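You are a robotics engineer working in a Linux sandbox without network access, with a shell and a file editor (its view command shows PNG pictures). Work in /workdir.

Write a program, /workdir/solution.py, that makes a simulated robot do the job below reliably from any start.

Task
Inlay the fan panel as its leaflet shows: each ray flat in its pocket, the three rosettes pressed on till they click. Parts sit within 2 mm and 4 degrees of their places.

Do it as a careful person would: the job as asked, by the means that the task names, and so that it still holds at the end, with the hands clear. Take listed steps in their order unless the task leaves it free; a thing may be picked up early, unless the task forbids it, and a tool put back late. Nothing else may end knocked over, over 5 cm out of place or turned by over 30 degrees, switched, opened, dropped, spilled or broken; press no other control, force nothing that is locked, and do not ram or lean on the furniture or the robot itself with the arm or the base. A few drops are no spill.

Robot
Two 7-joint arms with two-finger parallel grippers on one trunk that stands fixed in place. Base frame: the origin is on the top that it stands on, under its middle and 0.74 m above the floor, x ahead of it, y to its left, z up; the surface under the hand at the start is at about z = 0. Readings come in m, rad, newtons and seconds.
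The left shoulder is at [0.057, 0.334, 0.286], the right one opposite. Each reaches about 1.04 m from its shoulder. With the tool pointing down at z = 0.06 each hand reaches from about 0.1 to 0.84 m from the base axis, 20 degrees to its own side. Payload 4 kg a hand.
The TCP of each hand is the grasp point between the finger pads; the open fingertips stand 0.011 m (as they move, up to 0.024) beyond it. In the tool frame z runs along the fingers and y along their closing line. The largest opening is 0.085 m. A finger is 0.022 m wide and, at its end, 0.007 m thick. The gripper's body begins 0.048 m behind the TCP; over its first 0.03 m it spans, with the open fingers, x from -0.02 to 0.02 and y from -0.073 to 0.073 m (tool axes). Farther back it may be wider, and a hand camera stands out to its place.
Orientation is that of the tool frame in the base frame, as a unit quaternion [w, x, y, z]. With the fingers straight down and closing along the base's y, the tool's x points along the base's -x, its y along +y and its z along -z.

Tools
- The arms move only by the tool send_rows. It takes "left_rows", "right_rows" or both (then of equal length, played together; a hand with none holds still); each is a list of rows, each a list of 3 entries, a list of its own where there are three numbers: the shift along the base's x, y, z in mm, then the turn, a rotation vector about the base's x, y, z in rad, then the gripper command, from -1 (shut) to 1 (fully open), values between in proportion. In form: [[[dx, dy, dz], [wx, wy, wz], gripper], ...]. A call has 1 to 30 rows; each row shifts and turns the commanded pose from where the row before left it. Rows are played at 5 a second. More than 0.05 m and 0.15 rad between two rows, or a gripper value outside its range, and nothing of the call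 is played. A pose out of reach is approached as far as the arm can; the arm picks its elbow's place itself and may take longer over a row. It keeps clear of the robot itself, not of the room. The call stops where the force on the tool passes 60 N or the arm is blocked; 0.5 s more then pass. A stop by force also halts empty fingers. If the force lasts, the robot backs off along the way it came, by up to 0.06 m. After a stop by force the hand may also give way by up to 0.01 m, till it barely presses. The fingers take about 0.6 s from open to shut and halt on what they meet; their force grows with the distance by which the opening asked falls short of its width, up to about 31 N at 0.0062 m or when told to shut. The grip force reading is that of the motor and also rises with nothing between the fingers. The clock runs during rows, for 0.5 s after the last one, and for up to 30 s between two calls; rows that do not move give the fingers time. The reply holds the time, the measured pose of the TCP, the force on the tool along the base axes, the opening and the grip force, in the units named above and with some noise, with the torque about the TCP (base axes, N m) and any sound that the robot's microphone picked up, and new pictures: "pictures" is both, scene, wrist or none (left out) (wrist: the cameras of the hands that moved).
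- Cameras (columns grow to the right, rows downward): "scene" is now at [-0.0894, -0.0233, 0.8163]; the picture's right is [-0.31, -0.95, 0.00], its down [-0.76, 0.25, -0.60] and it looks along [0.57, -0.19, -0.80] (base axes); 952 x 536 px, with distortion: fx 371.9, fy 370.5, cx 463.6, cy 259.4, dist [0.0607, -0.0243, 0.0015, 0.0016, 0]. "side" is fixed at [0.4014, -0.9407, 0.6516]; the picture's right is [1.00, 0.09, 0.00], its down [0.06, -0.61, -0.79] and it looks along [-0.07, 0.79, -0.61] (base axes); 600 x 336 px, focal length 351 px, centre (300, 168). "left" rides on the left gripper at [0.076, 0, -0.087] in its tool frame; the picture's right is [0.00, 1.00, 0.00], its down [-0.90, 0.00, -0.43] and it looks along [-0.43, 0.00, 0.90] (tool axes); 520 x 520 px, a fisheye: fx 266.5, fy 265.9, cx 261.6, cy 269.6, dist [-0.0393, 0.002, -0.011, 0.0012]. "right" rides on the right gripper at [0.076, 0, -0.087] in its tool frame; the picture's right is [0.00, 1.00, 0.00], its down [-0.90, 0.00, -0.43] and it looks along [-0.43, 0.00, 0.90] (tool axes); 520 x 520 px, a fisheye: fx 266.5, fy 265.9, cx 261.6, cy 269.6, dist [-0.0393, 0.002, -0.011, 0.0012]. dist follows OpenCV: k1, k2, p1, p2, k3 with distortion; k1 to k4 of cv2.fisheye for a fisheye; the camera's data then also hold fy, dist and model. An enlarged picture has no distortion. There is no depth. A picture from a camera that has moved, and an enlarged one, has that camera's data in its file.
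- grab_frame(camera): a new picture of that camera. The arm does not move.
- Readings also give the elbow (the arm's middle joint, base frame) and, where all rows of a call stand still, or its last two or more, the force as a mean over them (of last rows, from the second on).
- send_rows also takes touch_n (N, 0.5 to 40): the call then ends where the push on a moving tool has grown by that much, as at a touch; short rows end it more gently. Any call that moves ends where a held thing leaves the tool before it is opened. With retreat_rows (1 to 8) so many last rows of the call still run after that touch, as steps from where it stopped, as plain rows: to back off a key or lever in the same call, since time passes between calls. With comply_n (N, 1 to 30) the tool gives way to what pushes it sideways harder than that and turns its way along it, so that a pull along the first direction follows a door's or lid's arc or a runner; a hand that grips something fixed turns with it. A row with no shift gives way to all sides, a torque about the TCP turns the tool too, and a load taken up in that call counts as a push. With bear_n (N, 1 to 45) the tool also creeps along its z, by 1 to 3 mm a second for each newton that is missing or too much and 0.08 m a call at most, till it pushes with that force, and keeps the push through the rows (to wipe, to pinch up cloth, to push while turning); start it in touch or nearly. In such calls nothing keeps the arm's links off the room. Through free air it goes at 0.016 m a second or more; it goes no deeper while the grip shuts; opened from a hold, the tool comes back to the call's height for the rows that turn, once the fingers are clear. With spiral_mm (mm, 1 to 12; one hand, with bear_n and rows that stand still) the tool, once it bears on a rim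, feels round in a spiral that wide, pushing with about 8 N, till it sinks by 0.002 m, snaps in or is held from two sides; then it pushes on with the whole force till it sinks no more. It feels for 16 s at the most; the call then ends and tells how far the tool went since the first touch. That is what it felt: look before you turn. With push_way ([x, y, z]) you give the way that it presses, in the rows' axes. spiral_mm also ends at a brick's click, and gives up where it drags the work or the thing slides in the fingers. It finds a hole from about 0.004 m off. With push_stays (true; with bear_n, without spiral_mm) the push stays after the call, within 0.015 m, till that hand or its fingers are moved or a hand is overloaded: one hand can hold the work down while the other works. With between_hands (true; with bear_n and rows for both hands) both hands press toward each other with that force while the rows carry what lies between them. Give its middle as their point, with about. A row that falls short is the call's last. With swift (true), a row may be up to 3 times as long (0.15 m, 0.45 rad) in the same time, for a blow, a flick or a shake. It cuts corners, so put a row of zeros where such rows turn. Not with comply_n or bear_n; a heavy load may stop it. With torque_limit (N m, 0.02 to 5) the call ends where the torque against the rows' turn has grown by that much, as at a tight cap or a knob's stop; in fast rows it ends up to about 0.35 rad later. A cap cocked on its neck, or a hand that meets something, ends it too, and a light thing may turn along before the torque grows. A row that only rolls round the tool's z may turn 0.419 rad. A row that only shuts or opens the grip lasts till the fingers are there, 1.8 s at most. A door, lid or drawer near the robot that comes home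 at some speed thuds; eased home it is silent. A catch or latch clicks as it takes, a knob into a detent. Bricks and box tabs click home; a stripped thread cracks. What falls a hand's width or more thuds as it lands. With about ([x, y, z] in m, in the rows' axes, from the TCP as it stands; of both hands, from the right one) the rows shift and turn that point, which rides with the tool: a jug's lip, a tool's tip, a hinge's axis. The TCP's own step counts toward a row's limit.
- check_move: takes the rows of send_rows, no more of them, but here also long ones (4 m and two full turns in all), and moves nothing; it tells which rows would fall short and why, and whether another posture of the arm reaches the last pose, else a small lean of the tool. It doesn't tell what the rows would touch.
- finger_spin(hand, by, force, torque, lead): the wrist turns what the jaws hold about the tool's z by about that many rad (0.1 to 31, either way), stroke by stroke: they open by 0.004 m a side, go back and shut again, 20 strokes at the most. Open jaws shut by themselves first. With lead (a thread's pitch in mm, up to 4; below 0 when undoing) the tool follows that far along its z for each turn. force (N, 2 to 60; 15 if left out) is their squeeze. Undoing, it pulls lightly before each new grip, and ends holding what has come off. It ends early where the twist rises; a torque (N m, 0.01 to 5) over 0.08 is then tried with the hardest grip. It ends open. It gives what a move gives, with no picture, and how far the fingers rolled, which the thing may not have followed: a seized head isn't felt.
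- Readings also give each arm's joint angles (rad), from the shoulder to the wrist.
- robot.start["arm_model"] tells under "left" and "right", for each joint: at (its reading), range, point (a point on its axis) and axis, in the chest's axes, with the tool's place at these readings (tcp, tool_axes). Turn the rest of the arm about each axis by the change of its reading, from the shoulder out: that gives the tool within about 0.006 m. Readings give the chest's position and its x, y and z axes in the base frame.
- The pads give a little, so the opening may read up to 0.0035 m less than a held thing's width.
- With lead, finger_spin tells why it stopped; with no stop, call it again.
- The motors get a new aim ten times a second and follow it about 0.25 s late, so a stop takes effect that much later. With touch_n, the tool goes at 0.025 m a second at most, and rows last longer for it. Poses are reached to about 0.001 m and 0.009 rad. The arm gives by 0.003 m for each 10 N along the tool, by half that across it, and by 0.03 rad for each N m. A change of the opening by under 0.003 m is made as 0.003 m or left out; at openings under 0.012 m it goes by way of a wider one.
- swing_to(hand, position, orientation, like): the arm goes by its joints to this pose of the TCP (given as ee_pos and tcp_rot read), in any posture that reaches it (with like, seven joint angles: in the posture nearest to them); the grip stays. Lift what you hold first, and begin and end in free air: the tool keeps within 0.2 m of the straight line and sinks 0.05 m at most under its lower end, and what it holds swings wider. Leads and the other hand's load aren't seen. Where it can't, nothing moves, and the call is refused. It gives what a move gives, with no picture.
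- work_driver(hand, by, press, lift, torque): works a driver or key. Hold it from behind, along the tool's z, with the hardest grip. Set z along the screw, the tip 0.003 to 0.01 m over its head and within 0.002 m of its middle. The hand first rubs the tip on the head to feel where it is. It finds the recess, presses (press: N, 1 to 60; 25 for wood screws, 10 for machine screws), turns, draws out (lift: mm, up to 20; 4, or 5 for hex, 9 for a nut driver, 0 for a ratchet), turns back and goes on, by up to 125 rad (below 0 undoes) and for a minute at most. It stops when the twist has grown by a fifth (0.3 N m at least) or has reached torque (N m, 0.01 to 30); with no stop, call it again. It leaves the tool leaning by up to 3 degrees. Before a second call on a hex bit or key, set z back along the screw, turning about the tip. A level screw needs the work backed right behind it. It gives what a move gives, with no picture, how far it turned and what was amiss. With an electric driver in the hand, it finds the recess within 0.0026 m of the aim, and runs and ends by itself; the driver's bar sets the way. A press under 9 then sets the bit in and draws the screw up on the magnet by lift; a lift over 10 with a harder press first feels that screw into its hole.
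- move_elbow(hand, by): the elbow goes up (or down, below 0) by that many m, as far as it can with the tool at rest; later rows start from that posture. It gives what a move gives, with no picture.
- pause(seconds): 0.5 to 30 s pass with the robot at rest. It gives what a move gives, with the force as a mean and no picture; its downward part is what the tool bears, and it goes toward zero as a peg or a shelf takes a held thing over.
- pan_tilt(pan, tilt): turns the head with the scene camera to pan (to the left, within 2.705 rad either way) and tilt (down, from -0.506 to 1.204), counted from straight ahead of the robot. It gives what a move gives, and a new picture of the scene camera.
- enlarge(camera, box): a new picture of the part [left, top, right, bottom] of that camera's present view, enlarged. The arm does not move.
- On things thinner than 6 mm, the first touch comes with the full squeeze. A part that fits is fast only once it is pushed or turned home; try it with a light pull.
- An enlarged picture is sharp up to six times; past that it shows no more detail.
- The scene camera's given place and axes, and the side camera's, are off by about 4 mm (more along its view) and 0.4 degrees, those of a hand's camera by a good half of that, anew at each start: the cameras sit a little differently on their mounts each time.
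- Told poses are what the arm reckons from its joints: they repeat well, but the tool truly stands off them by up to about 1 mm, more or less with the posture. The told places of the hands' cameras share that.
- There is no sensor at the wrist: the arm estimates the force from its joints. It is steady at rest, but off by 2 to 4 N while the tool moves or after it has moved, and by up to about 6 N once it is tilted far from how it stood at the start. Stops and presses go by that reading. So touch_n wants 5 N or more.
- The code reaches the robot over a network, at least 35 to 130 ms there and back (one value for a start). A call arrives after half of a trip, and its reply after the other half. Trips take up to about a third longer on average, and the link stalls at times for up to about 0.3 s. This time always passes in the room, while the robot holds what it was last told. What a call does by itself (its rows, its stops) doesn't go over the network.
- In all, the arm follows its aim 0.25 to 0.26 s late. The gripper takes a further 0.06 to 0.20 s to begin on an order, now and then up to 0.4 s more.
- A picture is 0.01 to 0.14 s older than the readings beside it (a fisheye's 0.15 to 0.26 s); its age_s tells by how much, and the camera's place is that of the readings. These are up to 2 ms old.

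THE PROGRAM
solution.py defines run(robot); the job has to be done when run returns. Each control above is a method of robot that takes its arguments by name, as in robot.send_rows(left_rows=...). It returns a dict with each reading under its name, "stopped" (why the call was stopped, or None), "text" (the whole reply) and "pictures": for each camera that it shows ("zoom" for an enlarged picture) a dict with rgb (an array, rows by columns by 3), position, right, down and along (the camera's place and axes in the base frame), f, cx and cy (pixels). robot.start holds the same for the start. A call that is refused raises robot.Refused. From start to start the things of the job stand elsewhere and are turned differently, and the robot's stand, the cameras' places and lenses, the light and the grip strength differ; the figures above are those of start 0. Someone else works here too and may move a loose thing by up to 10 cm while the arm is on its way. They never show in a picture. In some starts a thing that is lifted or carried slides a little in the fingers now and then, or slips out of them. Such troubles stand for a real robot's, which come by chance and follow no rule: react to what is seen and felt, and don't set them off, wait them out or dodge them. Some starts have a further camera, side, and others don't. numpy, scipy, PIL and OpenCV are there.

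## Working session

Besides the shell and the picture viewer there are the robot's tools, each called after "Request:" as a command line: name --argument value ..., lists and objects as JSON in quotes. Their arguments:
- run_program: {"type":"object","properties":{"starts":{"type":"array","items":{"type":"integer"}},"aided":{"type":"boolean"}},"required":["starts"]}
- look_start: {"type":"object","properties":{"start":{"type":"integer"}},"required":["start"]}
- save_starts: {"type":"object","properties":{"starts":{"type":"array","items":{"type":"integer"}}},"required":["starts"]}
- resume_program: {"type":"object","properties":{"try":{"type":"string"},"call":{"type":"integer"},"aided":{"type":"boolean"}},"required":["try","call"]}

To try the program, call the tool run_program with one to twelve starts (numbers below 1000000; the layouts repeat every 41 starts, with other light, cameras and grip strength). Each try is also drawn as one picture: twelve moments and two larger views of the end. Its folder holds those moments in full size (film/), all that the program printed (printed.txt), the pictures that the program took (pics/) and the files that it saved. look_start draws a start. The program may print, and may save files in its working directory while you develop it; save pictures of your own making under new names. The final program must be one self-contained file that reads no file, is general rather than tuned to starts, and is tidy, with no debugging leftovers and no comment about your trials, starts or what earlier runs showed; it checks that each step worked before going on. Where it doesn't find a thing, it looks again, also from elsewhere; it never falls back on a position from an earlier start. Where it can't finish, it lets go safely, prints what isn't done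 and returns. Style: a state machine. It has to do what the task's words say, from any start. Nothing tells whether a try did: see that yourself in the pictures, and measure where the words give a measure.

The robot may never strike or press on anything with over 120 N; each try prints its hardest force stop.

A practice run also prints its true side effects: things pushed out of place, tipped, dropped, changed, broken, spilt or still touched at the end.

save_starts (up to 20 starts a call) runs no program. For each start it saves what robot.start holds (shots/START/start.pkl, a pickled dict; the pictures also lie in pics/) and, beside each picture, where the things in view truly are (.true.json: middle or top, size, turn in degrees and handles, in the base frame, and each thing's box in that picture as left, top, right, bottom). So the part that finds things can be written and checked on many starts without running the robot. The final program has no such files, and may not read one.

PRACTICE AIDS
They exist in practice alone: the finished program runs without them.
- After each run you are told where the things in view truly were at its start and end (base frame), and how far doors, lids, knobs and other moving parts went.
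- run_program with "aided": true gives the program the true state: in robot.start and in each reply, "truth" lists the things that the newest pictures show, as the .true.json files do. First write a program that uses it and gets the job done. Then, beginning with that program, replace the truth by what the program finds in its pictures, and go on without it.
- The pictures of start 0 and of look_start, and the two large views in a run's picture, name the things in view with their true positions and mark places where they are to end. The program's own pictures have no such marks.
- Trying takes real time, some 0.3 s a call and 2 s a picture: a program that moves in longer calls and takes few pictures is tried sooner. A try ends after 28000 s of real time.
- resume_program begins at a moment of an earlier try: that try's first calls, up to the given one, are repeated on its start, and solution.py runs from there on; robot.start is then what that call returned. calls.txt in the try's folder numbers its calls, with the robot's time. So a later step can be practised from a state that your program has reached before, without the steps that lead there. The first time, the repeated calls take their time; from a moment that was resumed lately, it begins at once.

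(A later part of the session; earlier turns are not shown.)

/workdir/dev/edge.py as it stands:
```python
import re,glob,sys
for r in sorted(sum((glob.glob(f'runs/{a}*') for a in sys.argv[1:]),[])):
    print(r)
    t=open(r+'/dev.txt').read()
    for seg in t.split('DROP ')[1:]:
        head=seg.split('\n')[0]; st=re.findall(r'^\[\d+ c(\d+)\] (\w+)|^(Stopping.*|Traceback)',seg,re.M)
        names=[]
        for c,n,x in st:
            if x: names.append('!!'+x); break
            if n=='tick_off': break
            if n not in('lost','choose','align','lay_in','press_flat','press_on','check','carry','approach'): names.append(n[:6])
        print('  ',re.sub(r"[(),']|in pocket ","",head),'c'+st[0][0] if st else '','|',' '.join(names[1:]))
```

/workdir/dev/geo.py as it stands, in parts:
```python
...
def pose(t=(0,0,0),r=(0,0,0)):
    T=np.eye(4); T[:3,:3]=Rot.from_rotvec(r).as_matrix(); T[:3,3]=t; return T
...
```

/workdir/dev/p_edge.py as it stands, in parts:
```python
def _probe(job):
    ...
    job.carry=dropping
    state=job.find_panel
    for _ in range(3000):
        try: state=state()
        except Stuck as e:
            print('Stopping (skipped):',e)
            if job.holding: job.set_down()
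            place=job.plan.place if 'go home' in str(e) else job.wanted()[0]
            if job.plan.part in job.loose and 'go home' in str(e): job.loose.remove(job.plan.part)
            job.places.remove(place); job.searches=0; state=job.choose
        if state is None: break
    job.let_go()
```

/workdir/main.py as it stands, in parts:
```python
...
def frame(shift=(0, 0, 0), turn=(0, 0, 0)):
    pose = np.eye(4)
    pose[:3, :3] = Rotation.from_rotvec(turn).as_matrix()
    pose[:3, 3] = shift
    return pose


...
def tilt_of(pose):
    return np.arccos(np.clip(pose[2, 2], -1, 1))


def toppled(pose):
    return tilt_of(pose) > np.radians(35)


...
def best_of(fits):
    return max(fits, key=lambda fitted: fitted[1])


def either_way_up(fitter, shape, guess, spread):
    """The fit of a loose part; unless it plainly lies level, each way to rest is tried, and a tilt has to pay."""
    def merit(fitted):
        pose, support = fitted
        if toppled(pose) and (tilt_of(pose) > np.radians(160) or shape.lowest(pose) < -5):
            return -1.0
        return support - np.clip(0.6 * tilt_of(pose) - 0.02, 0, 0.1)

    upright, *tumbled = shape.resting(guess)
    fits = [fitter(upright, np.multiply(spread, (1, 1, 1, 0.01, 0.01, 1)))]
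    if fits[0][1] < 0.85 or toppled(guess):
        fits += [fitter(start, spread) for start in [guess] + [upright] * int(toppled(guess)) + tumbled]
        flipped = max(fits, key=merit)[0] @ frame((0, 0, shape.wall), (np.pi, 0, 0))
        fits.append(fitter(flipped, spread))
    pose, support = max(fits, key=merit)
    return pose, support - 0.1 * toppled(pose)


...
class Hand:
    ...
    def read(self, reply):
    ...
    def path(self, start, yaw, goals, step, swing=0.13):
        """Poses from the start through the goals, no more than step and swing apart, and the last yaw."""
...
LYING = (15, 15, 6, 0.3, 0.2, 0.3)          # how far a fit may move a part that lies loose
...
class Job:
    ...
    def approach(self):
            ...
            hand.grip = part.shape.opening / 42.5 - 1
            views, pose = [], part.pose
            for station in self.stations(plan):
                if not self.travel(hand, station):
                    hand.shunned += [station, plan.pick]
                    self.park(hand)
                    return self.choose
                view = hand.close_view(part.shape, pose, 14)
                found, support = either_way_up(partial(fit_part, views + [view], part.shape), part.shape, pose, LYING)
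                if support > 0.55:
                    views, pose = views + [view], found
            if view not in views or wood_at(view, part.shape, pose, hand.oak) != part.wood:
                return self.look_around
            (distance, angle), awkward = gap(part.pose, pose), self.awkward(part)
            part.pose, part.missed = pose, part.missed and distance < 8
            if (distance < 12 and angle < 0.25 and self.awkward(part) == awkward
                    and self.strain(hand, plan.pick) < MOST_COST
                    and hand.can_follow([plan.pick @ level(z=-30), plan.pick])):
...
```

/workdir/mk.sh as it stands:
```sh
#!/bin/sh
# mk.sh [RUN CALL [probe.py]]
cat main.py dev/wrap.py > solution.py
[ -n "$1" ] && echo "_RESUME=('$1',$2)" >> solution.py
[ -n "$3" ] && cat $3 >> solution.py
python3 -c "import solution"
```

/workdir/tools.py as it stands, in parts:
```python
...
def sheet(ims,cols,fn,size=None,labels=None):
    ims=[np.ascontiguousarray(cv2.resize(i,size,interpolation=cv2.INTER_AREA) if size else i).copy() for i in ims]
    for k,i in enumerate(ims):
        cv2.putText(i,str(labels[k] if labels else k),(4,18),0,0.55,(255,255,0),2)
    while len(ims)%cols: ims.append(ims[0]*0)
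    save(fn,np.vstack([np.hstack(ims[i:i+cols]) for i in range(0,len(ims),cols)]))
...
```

View /workdir/v.png

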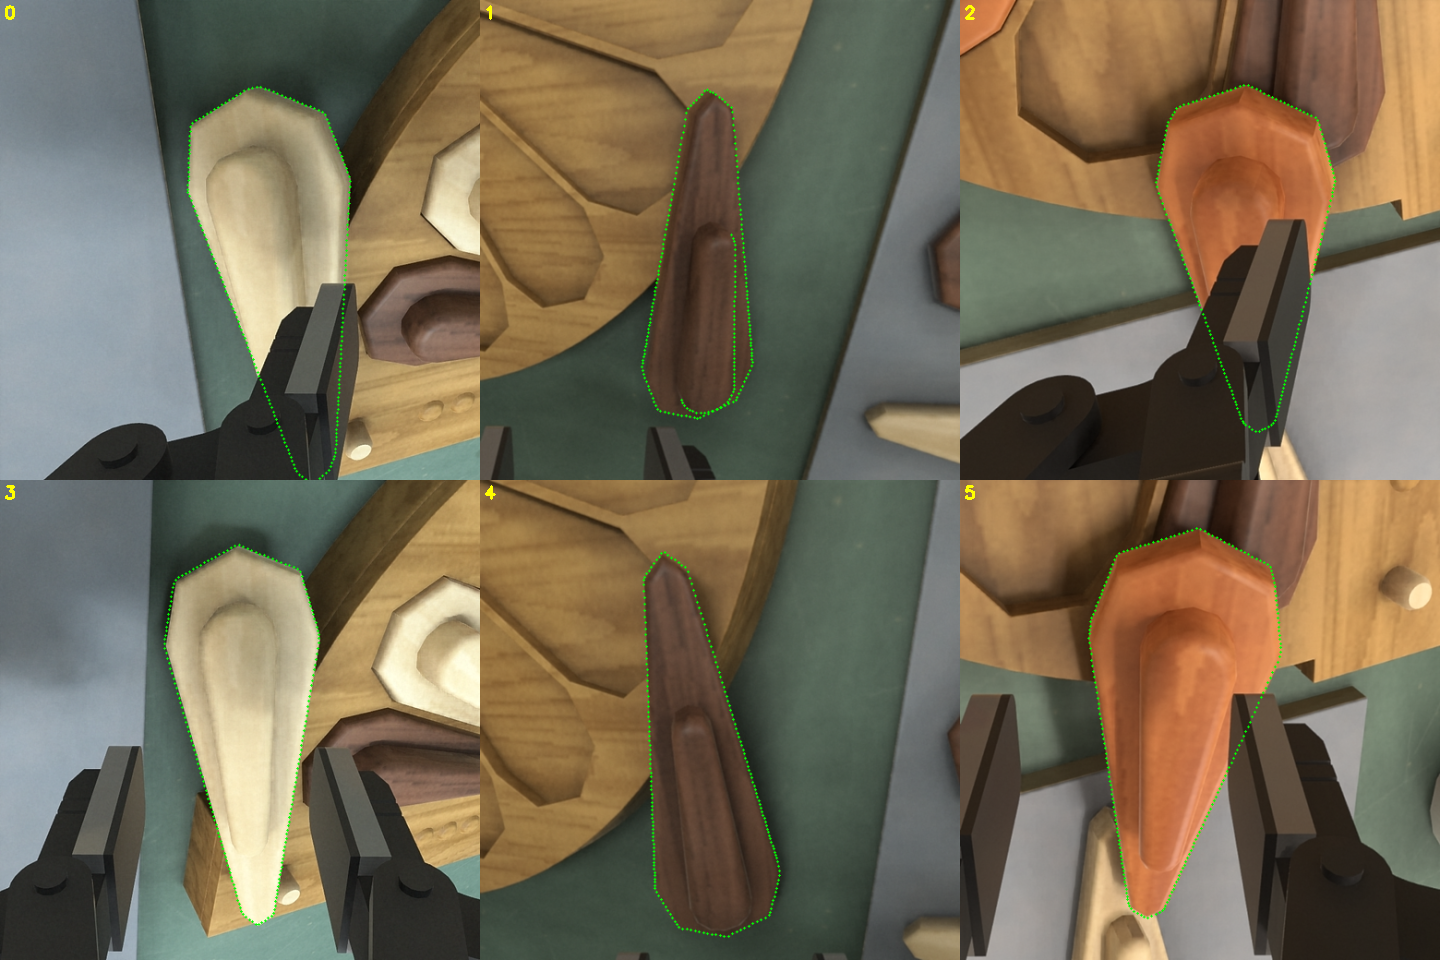

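```bash
cd /workdir; python3 - <<'E'
s=open('main.py').read()
def rep(a,b):
    global s
    assert s.count(a)==1,(s.count(a),a)
    s=s.replace(a,b)
rep('''def either_way_up(fitter, shape, guess, spread):
    """The fit of a loose part; unless it plainly lies level, each way to rest is tried, and a tilt has to pay."""
''','''def either_way_up(fitter, shape, guess, spread, missed=False):
    """The fit of a loose part; unless it plainly lies level, each way to rest is tried, and a tilt has to pay.

    Face and underside have the same outline: the face wins a tie, unless the fingers have missed the handle.
    """
''')
rep('''        return support - np.clip(0.6 * tilt_of(pose) - 0.02, 0, 0.1)
''','''        return support - np.clip(0.6 * tilt_of(pose) - 0.02, 0, 0.1) - 0.04 * ((pose[2, 2] < 0) != missed)
''')
rep('''                found, support = either_way_up(partial(fit_part, views + [view], part.shape), part.shape, pose, LYING)
''','''                fitter = partial(fit_part, views + [view], part.shape)
                found, support = either_way_up(fitter, part.shape, pose, LYING, part.missed)
''')
open('main.py','w').write(s)
E
export OMP_NUM_THREADS=1 OPENBLAS_NUM_THREADS=1
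(timeout 560 python3 dev/t_edge.py main.py wide 058 > /tmp/w2.txt &  timeout 560 python3 dev/t_edge.py main.py close 058 > /tmp/c2.txt; wait); diff /tmp/w1.txt /tmp/w2.txt | grep '^[<>]'; diff <(sed 's/ [0-9]*s$//' /tmp/c1.txt) <(sed 's/ [0-9]*s$//' /tmp/c2.txt) | grep '^[<>]'
awk '/DROP left small/{f=1} f{print; n++} n>14{exit}' runs/058_start159/dev.txt | cut -c1-200;awk '/DROP right small/{f=1} f{print; n++} n>60{exit}' runs/058_start161/dev.txt | cut -c1-200 | grep -v "^ *#.*sup\|truth-est" 
```

```text
< 158 465 large rosette tilt 32 -> 149 sup 0.90 off 19
< 158 611 small rosette tilt 33 -> 138 sup 0.78 off 15
> 158 465 large rosette tilt 32 -> 31 sup 1.00 off 2
> 158 611 small rosette tilt 33 -> 37 sup 0.77 off 2
< 160 520 small rosette tilt 132 -> 130 sup 0.84 off 5
> 160 520 small rosette tilt 132 -> 50 sup 0.84 off 14
< 158 284 lime ray tilt 35 guess 25 -> 144 sup 0.88 off 10
> 158 284 lime ray tilt 35 guess 25 -> 35 sup 0.98 off 1
< 158 427 lime ray tilt 136 guess 150 -> 138 sup 0.90 off 3
> 158 427 lime ray tilt 136 guess 150 -> 42 sup 0.87 off 13
< 159 312 small rosette tilt 132 guess 0 -> 107 sup 0.21 off 3
> 159 312 small rosette tilt 132 guess 0 -> 69 sup 0.18 off 21
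< 160 79 walnut ray tilt 28 guess 136 -> 153 sup 0.87 off 11
> 160 79 walnut ray tilt 28 guess 136 -> 27 sup 0.97 off 1
< 161 192 cherry ray tilt 24 guess 152 -> 31 sup 0.70 off 2
< 161 279 cherry ray tilt 24 guess 137 -> 157 sup 0.86 off 11
> 161 192 cherry ray tilt 24 guess 152 -> 0 sup 0.24 off 17
> 161 279 cherry ray tilt 24 guess 137 -> 24 sup 0.96 off 2
DROP left small rosette at 7 ('lands 27', [0.275, 0.154, 0.011], -112.0, 132)
[1113 c671] lost 
[1113 c671] look_around 
    #289 parts [('ws', 302, 346, 0.95)]
[1116 c673] choose 
[1116 c674] approach left left small rosette cost 6 from [302. 344.   5.] lean 5
        truth-est [-0.4 -1.9 -0.4] yaw -115.0 tilt 0
    #290 small rosette sup 0.95 moved [-0.6, 0.7, 4.2, 0.1, -0.0, 0.3] at [301.4 344.9   8.9] yaw 20.0 tilt 0.1 w 37.6
      tone walnut [-0.92  0.04 -0.26]
[1120 c677] grasp 
    send l {'touch_n': 8} -> None [302.1 347.1  43. ] F [ 0.1 -2.7  0.2] {}
        truth-est [-1.1 -1.6  0.7] yaw -115.0 tilt 0
    #291 small rosette sup 0.92 moved [-0.3, -0.5, -0.5, 0.2, -0.0, -0.0] at [301.1 344.7   8.8] yaw 20.0 tilt 0.5 w 18.8
[1125 c681] carry 
        truth-est [-0.2 -1.6  0.1] yaw -89.0 tilt 0
DROP right small rosette at 25 ('lands 24', [0.289, 0.232, 0.012], 98.0, 132)
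[1719 c900] lost 
[1719 c900] look_around 
    #547 parts [('ws', 204, 461, 0.86)]
[1721 c902] choose 
[1721 c903] approach left right small rosette cost 16 from [204. 459.   5.] lean 10
      tone walnut [-0.79  0.06 -0.28]
[1726 c906] grasp 
    send l {'touch_n': 8} -> None [207.7 460.8  43.4] F [-1.3  0.3  1.5] {}
[1731 c910] carry 
[1738 c912] align 
[1740 c916] press_on 
      move True [-0.6  0.  -0. ] [-0.2 -0.1  0.1] 
    send l {'touch_n': 10} -> None [173.6 -99.2  62.2] F [-1.6 -1.   3.6] {}
      move True [-0.4 -0.5  1.4] [-0.3 -0.1  0.1] 
    send l {'bear_n': 14, 'push_way': [0, 0, -1]} -> None [173.7 -99.6  61.9] F [-2.1  1.6 13.3] {}
    send l {'bear_n': 18, 'push_way': [0, 0, -1]} -> None [174.1 -99.7  61. ] F [-2.2  3.2 17.6] {'heard': 'snap'}
      move True [ 0.4  0.2 -0.5] [0. 0. 0.] 
[1754 c925] check 
[1754 c927] tick_off 
[1754 c927] choose 
[1754 c927] survey leaflet [473.975 113.175   0.   ]
    #556 parts []
    #557 parts []
    #558 parts []
    #559 parts []
[1779 c940] choose 
[1779 c940] survey leaflet [473.975 113.175   0.   ]
    #560 parts []
    #561 parts []
    #562 parts []
    #563 parts []
    #564 parts []
    #565 parts []
    #566 parts []
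    #567 parts []
    #568 parts []
    #569 parts []
[1812 c964] choose 
[1812 c964] survey leaflet [473.975 113.175   0.   ]
    #570 parts []
    #571 parts []
    #572 parts []
    #573 parts []
    #574 parts []
    #575 parts []
    #576 parts []
    #577 parts []
```

```bash
cd /workdir; python3 - <<'E'
s=open('main.py').read()
def rep(a,b):
    global s
    assert s.count(a)==1,(s.count(a),a)
    s=s.replace(a,b)
rep("0.04 * ((pose[2, 2] < 0) != missed)","0.04 * (toppled(pose) != missed)")
rep('''        flipped = max(fits, key=merit)[0] @ frame((0, 0, shape.wall), (np.pi, 0, 0))
        fits.append(fitter(flipped, spread))
''','''        fits.append(fitter(best_of(fits)[0] @ frame((0, 0, shape.wall), (np.pi, 0, 0)), spread))
''')
open('main.py','w').write(s)
E
export OMP_NUM_THREADS=1 OPENBLAS_NUM_THREADS=1
(timeout 560 python3 dev/t_edge.py main.py wide 058 > /tmp/w3.txt &  timeout 560 python3 dev/t_edge.py main.py close 058 > /tmp/c3.txt; wait); diff /tmp/w2.txt /tmp/w3.txt | grep '^[<>]'; diff <(sed 's/ [0-9]*s$//' /tmp/c2.txt) <(sed 's/ [0-9]*s$//' /tmp/c3.txt) | grep '^[<>]'
python3 - <<'E'
import sys,glob; sys.path.insert(0,'.')
from tools import *
L=[('159',289),('160',483),('161',547),('159',312),('160',522),('160',506)]
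ims=[cv2.imread(glob.glob(f'runs/058_start{s}/fit_{n:03d}_*')[0])[...,::-1] for s,n in L]
ims[:3]=[i[80:380,110:410] for i in ims[:3]]
sheet(ims,3,'v.png',(520,520),['']*6)
E
```

```text
< 158 611 small rosette tilt 33 -> 37 sup 0.77 off 2
> 158 611 small rosette tilt 33 -> 138 sup 0.78 off 15
< 160 520 small rosette tilt 132 -> 50 sup 0.84 off 14
> 160 520 small rosette tilt 132 -> 130 sup 0.84 off 5
< 158 184 cherry ray tilt 15 guess 0 -> 15 sup 0.98 off 1
> 158 184 cherry ray tilt 15 guess 0 -> 15 sup 0.99 off 1
< 158 427 lime ray tilt 136 guess 150 -> 42 sup 0.87 off 13
> 158 427 lime ray tilt 136 guess 150 -> 138 sup 0.90 off 3
< 159 312 small rosette tilt 132 guess 0 -> 69 sup 0.18 off 21
> 159 312 small rosette tilt 132 guess 0 -> 107 sup 0.21 off 3
< 160 68 walnut ray tilt 28 guess 149 -> 28 sup 0.78 off 1
> 160 68 walnut ray tilt 28 guess 149 -> 28 sup 0.83 off 1
< 161 192 cherry ray tilt 24 guess 152 -> 0 sup 0.24 off 17
> 161 192 cherry ray tilt 24 guess 152 -> 31 sup 0.70 off 2
```

View /workdir/v.png

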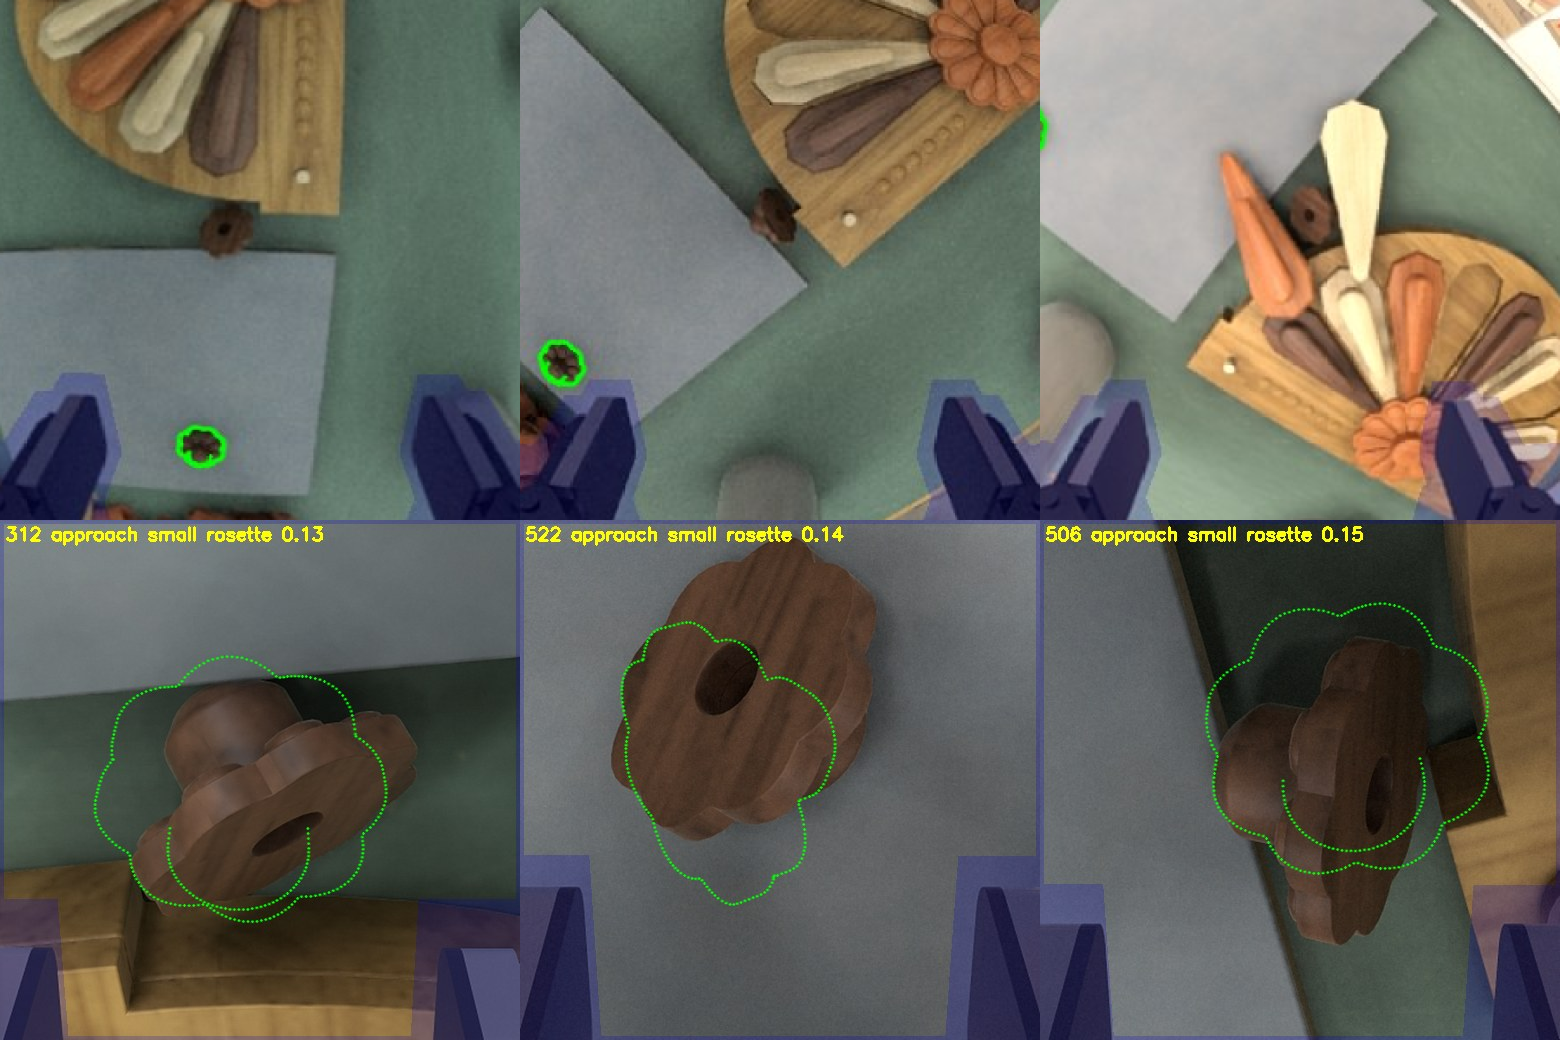

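```bash
cd /workdir; python3 - <<'E'
s=open('dev/p_edge.py').read()
s=s.replace("if job.plan.part in job.loose and 'go home' in str(e):","if 'go home' in str(e) and job.plan.part in job.loose:")
open('dev/p_edge.py','w').write(s)
E
cp main.py dev/main_v11c.py; ./mk.sh "" "" dev/p_edge.py
```

```text
(no output)
```

Request:
run_program --starts '[162,163,164,165]' --aided true

```text
start 162: the program ran to its end; ended at 1478 s after 809 calls; force stops 0; side effects: none; picture: runs/061_start162/film.png
truly, at the start (base frame, m): fan panel middle [0.31, 0.013, 0.021], turned -92.0 degrees; walnut ray middle [0.355, 0.29, 0.021], turned -90.0 degrees; lime ray middle [0.245, -0.283, 0.021], turned 90.0 degrees; cherry ray middle [0.235, 0.29, 0.021], turned -90.0 degrees; lime ray middle [0.415, 0.29, 0.021], turned 90.0 degrees; walnut ray middle [0.385, -0.283, 0.021], turned 90.0 degrees; lime ray middle [0.499, -0.345, 0.021], turned 134.0 degrees; cherry ray middle [0.315, -0.283, 0.021], turned -90.0 degrees; lime ray middle [0.295, 0.29, 0.021], turned 90.0 degrees; walnut ray middle [0.485, 0.319, 0.021], turned 84.0 degrees; large rosette middle [0.304, -0.441, 0.02], turned -41.0 degrees; small rosette middle [0.255, 0.41, 0.02], turned -90.0 degrees; small rosette middle [0.412, 0.406, 0.02], turned -125.0 degrees; duster middle [0.557, 0.542, 0.018], its own corners [[0.616, 0.599, 0.003], [0.658, 0.522, 0.007], [0.42, 0.49, 0.001], [0.587, 0.615, 0.009]], 31% lying open; ray board middle [0.355, 0.335, 0.005], turned -90.0 degrees; orange t-shirt middle [0.291, 0.577, 0.043], its own corners (two of the hem, then the upper outer ends) [[0.3, 0.483, 0.004], [0.274, 0.587, 0.002], [0.419, 0.497, 0.011], [0.225, 0.512, 0.001]],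 the middle of its top edge [0.324, 0.687, 0.004], 12% lying open
truly, at the end (base frame, m): fan panel middle [0.311, 0.015, 0.021], turned -92.0 degrees; walnut ray middle [0.27, 0.114, 0.032], turned 79.0 degrees; lime ray middle [0.345, 0.048, 0.032], turned 18.0 degrees; cherry ray middle [0.325, -0.05, 0.032], turned -42.0 degrees; lime ray middle [0.302, 0.102, 0.032], turned 58.0 degrees; walnut ray middle [0.349, 0.014, 0.032], turned -2.0 degrees; lime ray middle [0.297, -0.071, 0.032], turned -62.0 degrees; cherry ray middle [0.328, 0.079, 0.032], turned 38.0 degrees; lime ray middle [0.343, -0.02, 0.032], turned -21.0 degrees; walnut ray middle [0.265, -0.082, 0.032], turned -82.0 degrees; large rosette middle [0.25, 0.017, 0.043], turned -31.0 degrees; small rosette middle [0.219, -0.141, 0.039], turned -92.0 degrees; small rosette middle [0.422, 0.273, 0.02], turned 130.0 degrees; orange t-shirt middle [0.291, 0.577, 0.043], its own corners (two of the hem, then the upper outer ends) [[0.3, 0.483, 0.004], [0.274, 0.587, 0.002], [0.419, 0.497, 0.011], [0.225, 0.512, 0.001]], the middle of its top edge [0.324, 0.687, 0.004], 12% lying open; duster middle [0.557, 0.542, 0.018], its own corners [[0.616, 0.599, 0.003], [0.658, 0.522, 0.007], [0.42, 0.49, 0.001], [0.587, 0.615, 0.009]], 31% lying open; rosette board middle [0.355, -0.336, 0.005], turned -90.0 degrees
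Stopping (skipped): the left small rosette won't go home

start 163: the program ran to its end; ended at 1201 s after 710 calls; force stops 0; side effects: none; picture: runs/061_start163/film.png
truly, at the start (base frame, m): fan panel middle [0.351, -0.152, 0.021], turned -91.0 degrees; walnut ray middle [0.355, 0.14, 0.021], turned -90.0 degrees; lime ray middle [0.21, -0.417, 0.021], turned -18.0 degrees; cherry ray middle [0.19, 0.098, 0.021], turned -12.0 degrees; lime ray middle [0.415, 0.14, 0.021], turned 90.0 degrees; walnut ray middle [0.526, -0.457, 0.016], turned -95.0 degrees; lime ray middle [0.439, -0.42, 0.021], turned 90.0 degrees; cherry ray middle [0.358, -0.493, 0.021], turned 71.0 degrees; lime ray middle [0.295, 0.14, 0.021], turned 90.0 degrees; walnut ray middle [0.457, 0.263, 0.021], turned 6.0 degrees; large rosette middle [0.223, -0.593, 0.02], turned 74.0 degrees; small rosette middle [0.255, 0.26, 0.02], turned -90.0 degrees; small rosette middle [0.319, 0.253, 0.02], turned 101.0 degrees; fan panel leaflet middle [0.62, -0.15, 0.133], turned -90.0 degrees; ray board middle [0.355, 0.185, 0.005], turned -90.0 degrees; orange t-shirt middle [0.291, 0.427, 0.043], its own corners (two of the hem, then the upper outer ends) [[0.3, 0.333, 0.004], [0.274, 0.437, 0.002], [0.419, 0.347, 0.011], [0.225, 0.362, 0.001]], the middle of its top edge [0.324, 0.537, 0.004], 12% lying open
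truly, at the end (base frame, m): fan panel middle [0.351, -0.152, 0.021], turned -91.0 degrees; walnut ray middle [0.306, -0.249, 0.032], turned -81.0 degrees; lime ray middle [0.383, -0.186, 0.032], turned -21.0 degrees; cherry ray middle [0.366, -0.216, 0.032], turned -41.0 degrees; lime ray middle [0.341, -0.065, 0.032], turned 59.0 degrees; walnut ray middle [0.39, -0.152, 0.032], turned -1.0 degrees; lime ray middle [0.338, -0.238, 0.032], turned -61.0 degrees; cherry ray middle [0.367, -0.088, 0.032], turned 39.0 degrees; lime ray middle [0.384, -0.118, 0.032], turned 19.0 degrees; walnut ray middle [0.309, -0.053, 0.032], turned 79.0 degrees; large rosette middle [0.29, -0.151, 0.043], turned 60.0 degrees; small rosette middle [0.261, -0.308, 0.039], turned -91.0 degrees; small rosette middle [0.266, 0.052, 0.017], turned 119.0 degrees; rosette board middle [0.355, -0.485, 0.005], turned -90.0 degrees; orange t-shirt middle [0.291, 0.427, 0.043], its own corners (two of the hem, then the upper outer ends) [[0.3, 0.333, 0.004], [0.274, 0.437, 0.002], [0.419, 0.347, 0.011], [0.225, 0.362, 0.001]], the middle of its top edge [0.324, 0.537, 0.004], 12% lying open; duster middle [0.557, 0.392, 0.018], its own corners [[0.616, 0.449, 0.003], [0.659, 0.372, 0.007], [0.42, 0.34, 0.001], [0.587, 0.465, 0.009]], 31% lying open
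Stopping (skipped): the left small rosette won't go home

start 164: the program ran to its end; ended at 1036 s after 669 calls; force stops 0; side effects: none; picture: runs/061_start164/film.png
truly, at the start (base frame, m): fan panel middle [0.322, -0.054, 0.021], turned -87.0 degrees; walnut ray middle [0.355, 0.24, 0.021], turned -90.0 degrees; lime ray middle [0.245, -0.333, 0.021], turned 90.0 degrees; cherry ray middle [0.216, 0.217, 0.021], turned -107.0 degrees; lime ray middle [0.415, 0.24, 0.021], turned 90.0 degrees; walnut ray middle [0.528, -0.365, 0.018], turned -157.0 degrees; lime ray middle [0.408, -0.493, 0.021], turned 58.0 degrees; cherry ray middle [0.315, -0.333, 0.021], turned -90.0 degrees; lime ray middle [0.295, 0.24, 0.021], turned 90.0 degrees; walnut ray middle [0.475, 0.24, 0.021], turned -90.0 degrees; large rosette middle [0.201, -0.472, 0.02], turned 111.0 degrees; small rosette middle [0.255, 0.36, 0.02], turned -90.0 degrees; small rosette middle [0.381, 0.357, 0.02], turned 141.0 degrees; fan panel leaflet middle [0.62, -0.05, 0.133], turned -90.0 degrees; ray board middle [0.355, 0.285, 0.005], turned -90.0 degrees; orange t-shirt middle [0.291, 0.527, 0.043], its own corners (two of the hem, then the upper outer ends) [[0.3, 0.433, 0.004], [0.274, 0.537, 0.002], [0.419, 0.447, 0.011], [0.225, 0.462, 0.001]], the middle of its top edge [0.324, 0.637, 0.004], 12% lying open
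truly, at the end (base frame, m): fan panel middle [0.32, -0.062, 0.021], turned -88.0 degrees; walnut ray middle [0.273, 0.034, 0.032], turned 82.0 degrees; lime ray middle [0.354, -0.095, 0.032], turned -18.0 degrees; cherry ray middle [0.338, -0.126, 0.032], turned -38.0 degrees; lime ray middle [0.306, 0.024, 0.032], turned 62.0 degrees; walnut ray middle [0.28, -0.161, 0.032], turned -78.0 degrees; lime ray middle [0.311, -0.149, 0.032], turned -58.0 degrees; cherry ray middle [0.333, 0.002, 0.032], turned 42.0 degrees; lime ray middle [0.352, -0.027, 0.032], turned 22.0 degrees; walnut ray middle [0.358, -0.061, 0.032], turned 2.0 degrees; large rosette middle [0.259, -0.064, 0.043], turned -148.0 degrees; small rosette middle [0.227, 0.093, 0.039], turned -43.0 degrees; small rosette middle [0.237, -0.223, 0.039], turned -133.0 degrees; orange t-shirt middle [0.291, 0.527, 0.043], its own corners (two of the hem, then the upper outer ends) [[0.3, 0.433, 0.004], [0.274, 0.537, 0.002], [0.419, 0.447, 0.011], [0.225, 0.462, 0.001]], the middle of its top edge [0.324, 0.637, 0.004], 12% lying open; duster middle [0.557, 0.492, 0.018], its own corners [[0.616, 0.549, 0.003], [0.659, 0.472, 0.007], [0.42, 0.44, 0.001], [0.587, 0.565, 0.009]], 31% lying open; rosette board middle [0.354, -0.386, 0.005], turned -90.0 degrees

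start 165: the program ran to its end; ended at 1223 s after 775 calls; force stops 0; side effects: none; picture: runs/061_start165/film.png
truly, at the start (base frame, m): fan panel middle [0.29, -0.149, 0.021], turned -84.0 degrees; walnut ray middle [0.305, 0.14, 0.021], turned -90.0 degrees; lime ray middle [0.195, -0.433, 0.021], turned 90.0 degrees; cherry ray middle [0.185, 0.14, 0.021], turned -90.0 degrees; lime ray middle [0.365, 0.14, 0.021], turned 90.0 degrees; walnut ray middle [0.48, -0.519, 0.015], turned 91.0 degrees; lime ray middle [0.394, -0.482, 0.021], turned 85.0 degrees; cherry ray middle [0.265, -0.433, 0.021], turned -90.0 degrees; lime ray middle [0.245, 0.14, 0.021], turned 90.0 degrees; walnut ray middle [0.425, 0.14, 0.021], turned -90.0 degrees; large rosette middle [0.27, -0.609, 0.02], turned -94.0 degrees; small rosette middle [0.223, 0.25, 0.02], turned 134.0 degrees; small rosette middle [0.295, 0.26, 0.02], turned -90.0 degrees; fan panel leaflet middle [0.574, -0.156, 0.133], turned -89.0 degrees; ray board middle [0.305, 0.185, 0.005], turned -90.0 degrees; duster middle [0.507, 0.392, 0.018], its own corners [[0.566, 0.449, 0.003], [0.609, 0.372, 0.007], [0.37, 0.34, 0.001], [0.537, 0.465, 0.009]], 31% lying open
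truly, at the end (base frame, m): fan panel middle [0.291, -0.149, 0.021], turned -84.0 degrees; walnut ray middle [0.237, -0.056, 0.032], turned 86.0 degrees; lime ray middle [0.288, -0.236, 0.032], turned -54.0 degrees; cherry ray middle [0.3, -0.084, 0.032], turned 46.0 degrees; lime ray middle [0.271, -0.065, 0.032], turned 65.0 degrees; walnut ray middle [0.329, -0.145, 0.032], turned 6.0 degrees; lime ray middle [0.326, -0.18, 0.032], turned -14.0 degrees; cherry ray middle [0.312, -0.211, 0.032], turned -35.0 degrees; lime ray middle [0.32, -0.112, 0.032], turned 26.0 degrees; walnut ray middle [0.257, -0.251, 0.032], turned -74.0 degrees; large rosette middle [0.23, -0.155, 0.043], turned -84.0 degrees; small rosette middle [0.187, 0.0, 0.039], turned 6.0 degrees; small rosette middle [0.218, -0.315, 0.039], turned 96.0 degrees; rosette board middle [0.305, -0.485, 0.005], turned -90.0 degrees; orange t-shirt middle [0.241, 0.427, 0.043], its own corners (two of the hem, then the upper outer ends) [[0.25, 0.333, 0.004], [0.224, 0.437, 0.002], [0.369, 0.347, 0.011], [0.175, 0.362, 0.001]], the middle of its top edge [0.274, 0.537, 0.004], 12% lying open; duster middle [0.507, 0.392, 0.018], its own corners [[0.566, 0.449, 0.003], [0.609, 0.372, 0.007], [0.37, 0.34, 0.001], [0.537, 0.465, 0.009]], 31% lying open
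```

```bash
cd /workdir; python3 dev/edge.py 061; grep -c Stopping runs/061*/dev.txt
```

```text
runs/061_start162
   walnut ray 9 at -2 lands 14 [0.346 0.176 0.035] 108.0 18 c46 | grasp
   walnut ray 1 at 26 lands 14 [0.346 0.177 0.035] 109.0 17 c68 | grasp
   walnut ray 5 at 4 lands 45 [0.433 -0.11 0.012] -117.0 180 c151 | grasp tip look_a rescue look_a grasp
   cherry ray 7 at 14 lands 31 [0.291 -0.188 0.018] -24.0 171 c233 | grasp tip look_a rescue look_a grasp
   cherry ray 3 at 3 lands 17 [0.257 0.216 0.035] -94.0 15 c318 | grasp
   lime ray 8 at 4 lands 26 [0.354 0.188 0.012] -22.0 136 c361 | rescue look_a grasp
   lime ray 2 at 26 lands 28 [0.38 -0.142 0.012] -114.0 0 c427 | grasp
   lime ray 4 at 24 lands 33 [0.295 0.22 0.032] 44.0 12 c466 | grasp
   lime ray 6 at 19 lands 29 [0.31 0.212 0.03] 17.0 9 c484 | grasp
   large rosette at 5 lands 15 [0.284 -0.172 0.032] -37.0 28 c548 | grasp
   right small rosette at 20 lands 15 [0.325 0.192 0.023] -162.0 62 c592 | look_a look_a grasp
runs/061_start163
   walnut ray 1 at -4 lands -20 [0.34 -0.004 0.039] -77.0 0 c43 | grasp
   walnut ray 9 at 17 lands 22 [0.351 0.038 0.033] 47.0 13 c84 | grasp
   walnut ray 5 at -12 lands 18 [0.449 -0.262 0.032] -17.0 21 c127 | grasp
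   cherry ray 3 at -6 lands 35 [0.204 -0.005 0.026] -45.0 20 c175 | grasp
   cherry ray 7 at -11 lands -75 [0.366 -0.216 0.032] -41.0 0 c219 | grasp
   lime ray 8 at 29 lands 32 [0.319 0.055 0.032] 59.0 12 c263 | grasp
   lime ray 6 at -6 lands 20 [0.313 0.044 0.031] 42.0 165 c279 | grasp tip look_a rescue look_a grasp
   lime ray 2 at 1 lands 71 [0.465 -0.325 0.016] -132.0 6 c390 | look_a grasp
   lime ray 4 at 7 lands 26 [0.265 -0.36 0.017] 3.0 76 c438 | rescue look_a grasp
   large rosette at 19 lands 3 [0.314 -0.329 0.039] 59.0 28 c508 | grasp
   left small rosette at 26 lands 23 [0.267 0.056 0.018] 117.0 21 c551 | grasp tip look_a grasp tip look_a grasp tip look_a grasp tip look_a grasp tip look_a grasp !!Stopping (skipped): the left small rosette won't go home
   right small rosette at 11 lands 6 [0.255 0.04 0.039] -89.0 3 c679 | grasp
runs/061_start164
   walnut ray 1 at 19 lands 36 [0.398 -0.22 0.012] -126.0 136 c43 | rescue look_a look_a grasp
   walnut ray 9 at 10 lands 100 [0.371 0.195 0.021] 143.0 0 c90 | grasp
   walnut ray 5 at -6 lands 26 [0.442 0.034 0.012] 112.0 0 c158 | rescue look_a grasp
   cherry ray 7 at -7 lands 16 [0.322 -0.239 0.031] -12.0 28 c222 | grasp
   cherry ray 3 at 27 lands 18 [0.322 -0.241 0.03] -9.0 28 c243 | grasp
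   lime ray 8 at -3 lands 19 [0.313 0.131 0.034] 118.0 15 c316 | grasp retry retry
   lime ray 6 at 30 lands 27 [0.314 0.138 0.032] 121.0 12 c374 | grasp
   lime ray 2 at 29 lands 29 [0.32 0.139 0.017] 140.0 8 c404 | grasp
   lime ray 4 at 18 lands 31 [0.292 -0.264 0.031] 51.0 17 c478 | grasp retry
   large rosette at -8 lands 6 [0.293 -0.244 0.038] -150.0 24 c524 | grasp
   left small rosette at 24 lands 16 [0.256 0.134 0.023] 155.0 63 c567 | grasp
   right small rosette at 23 lands 20 [0.343 -0.243 0.011] -105.0 0 c641 | grasp
runs/061_start165
   walnut ray 9 at 19 lands 46 [0.404 -0.293 0.012] 24.0 180 c49 | grasp grasp
   walnut ray 5 at 32 lands 37 [0.392 -0.293 0.028] -32.0 16 c146 | grasp
   walnut ray 1 at 32 lands 90 [0.413 0.037 0.012] -24.0 0 c197 | grasp
   cherry ray 3 at 13 lands 24 [0.234 0.045 0.036] -67.0 26 c240 | grasp
   cherry ray 7 at -10 lands 25 [0.336 0.015 0.029] -118.0 123 c281 | rescue look_a grasp
   lime ray 8 at 15 lands 21 [0.261 0.04 0.033] 99.0 13 c355 | grasp retry
   lime ray 6 at -2 lands 17 [0.268 0.034 0.034] 88.0 13 c408 | grasp
   lime ray 4 at 28 lands 28 [0.379 -0.293 0.012] -129.0 0 c454 | rescue look_a grasp
   lime ray 2 at 6 lands 26 [0.287 -0.348 0.012] 11.0 0 c517 | rescue look_a grasp
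   large rosette at -0 lands 16 [0.321 -0.323 0.032] -89.0 29 c575 | grasp
   left small rosette at -8 lands 27 [0.187 0.053 0.012] 46.0 132 c617 | grasp
   right small rosette at 21 lands 22 [0.284 0.035 0.011] 39.0 0 c722 | survey grasp
runs/061_start162/dev.txt:1
runs/061_start163/dev.txt:1
runs/061_start164/dev.txt:0
runs/061_start165/dev.txt:0
```

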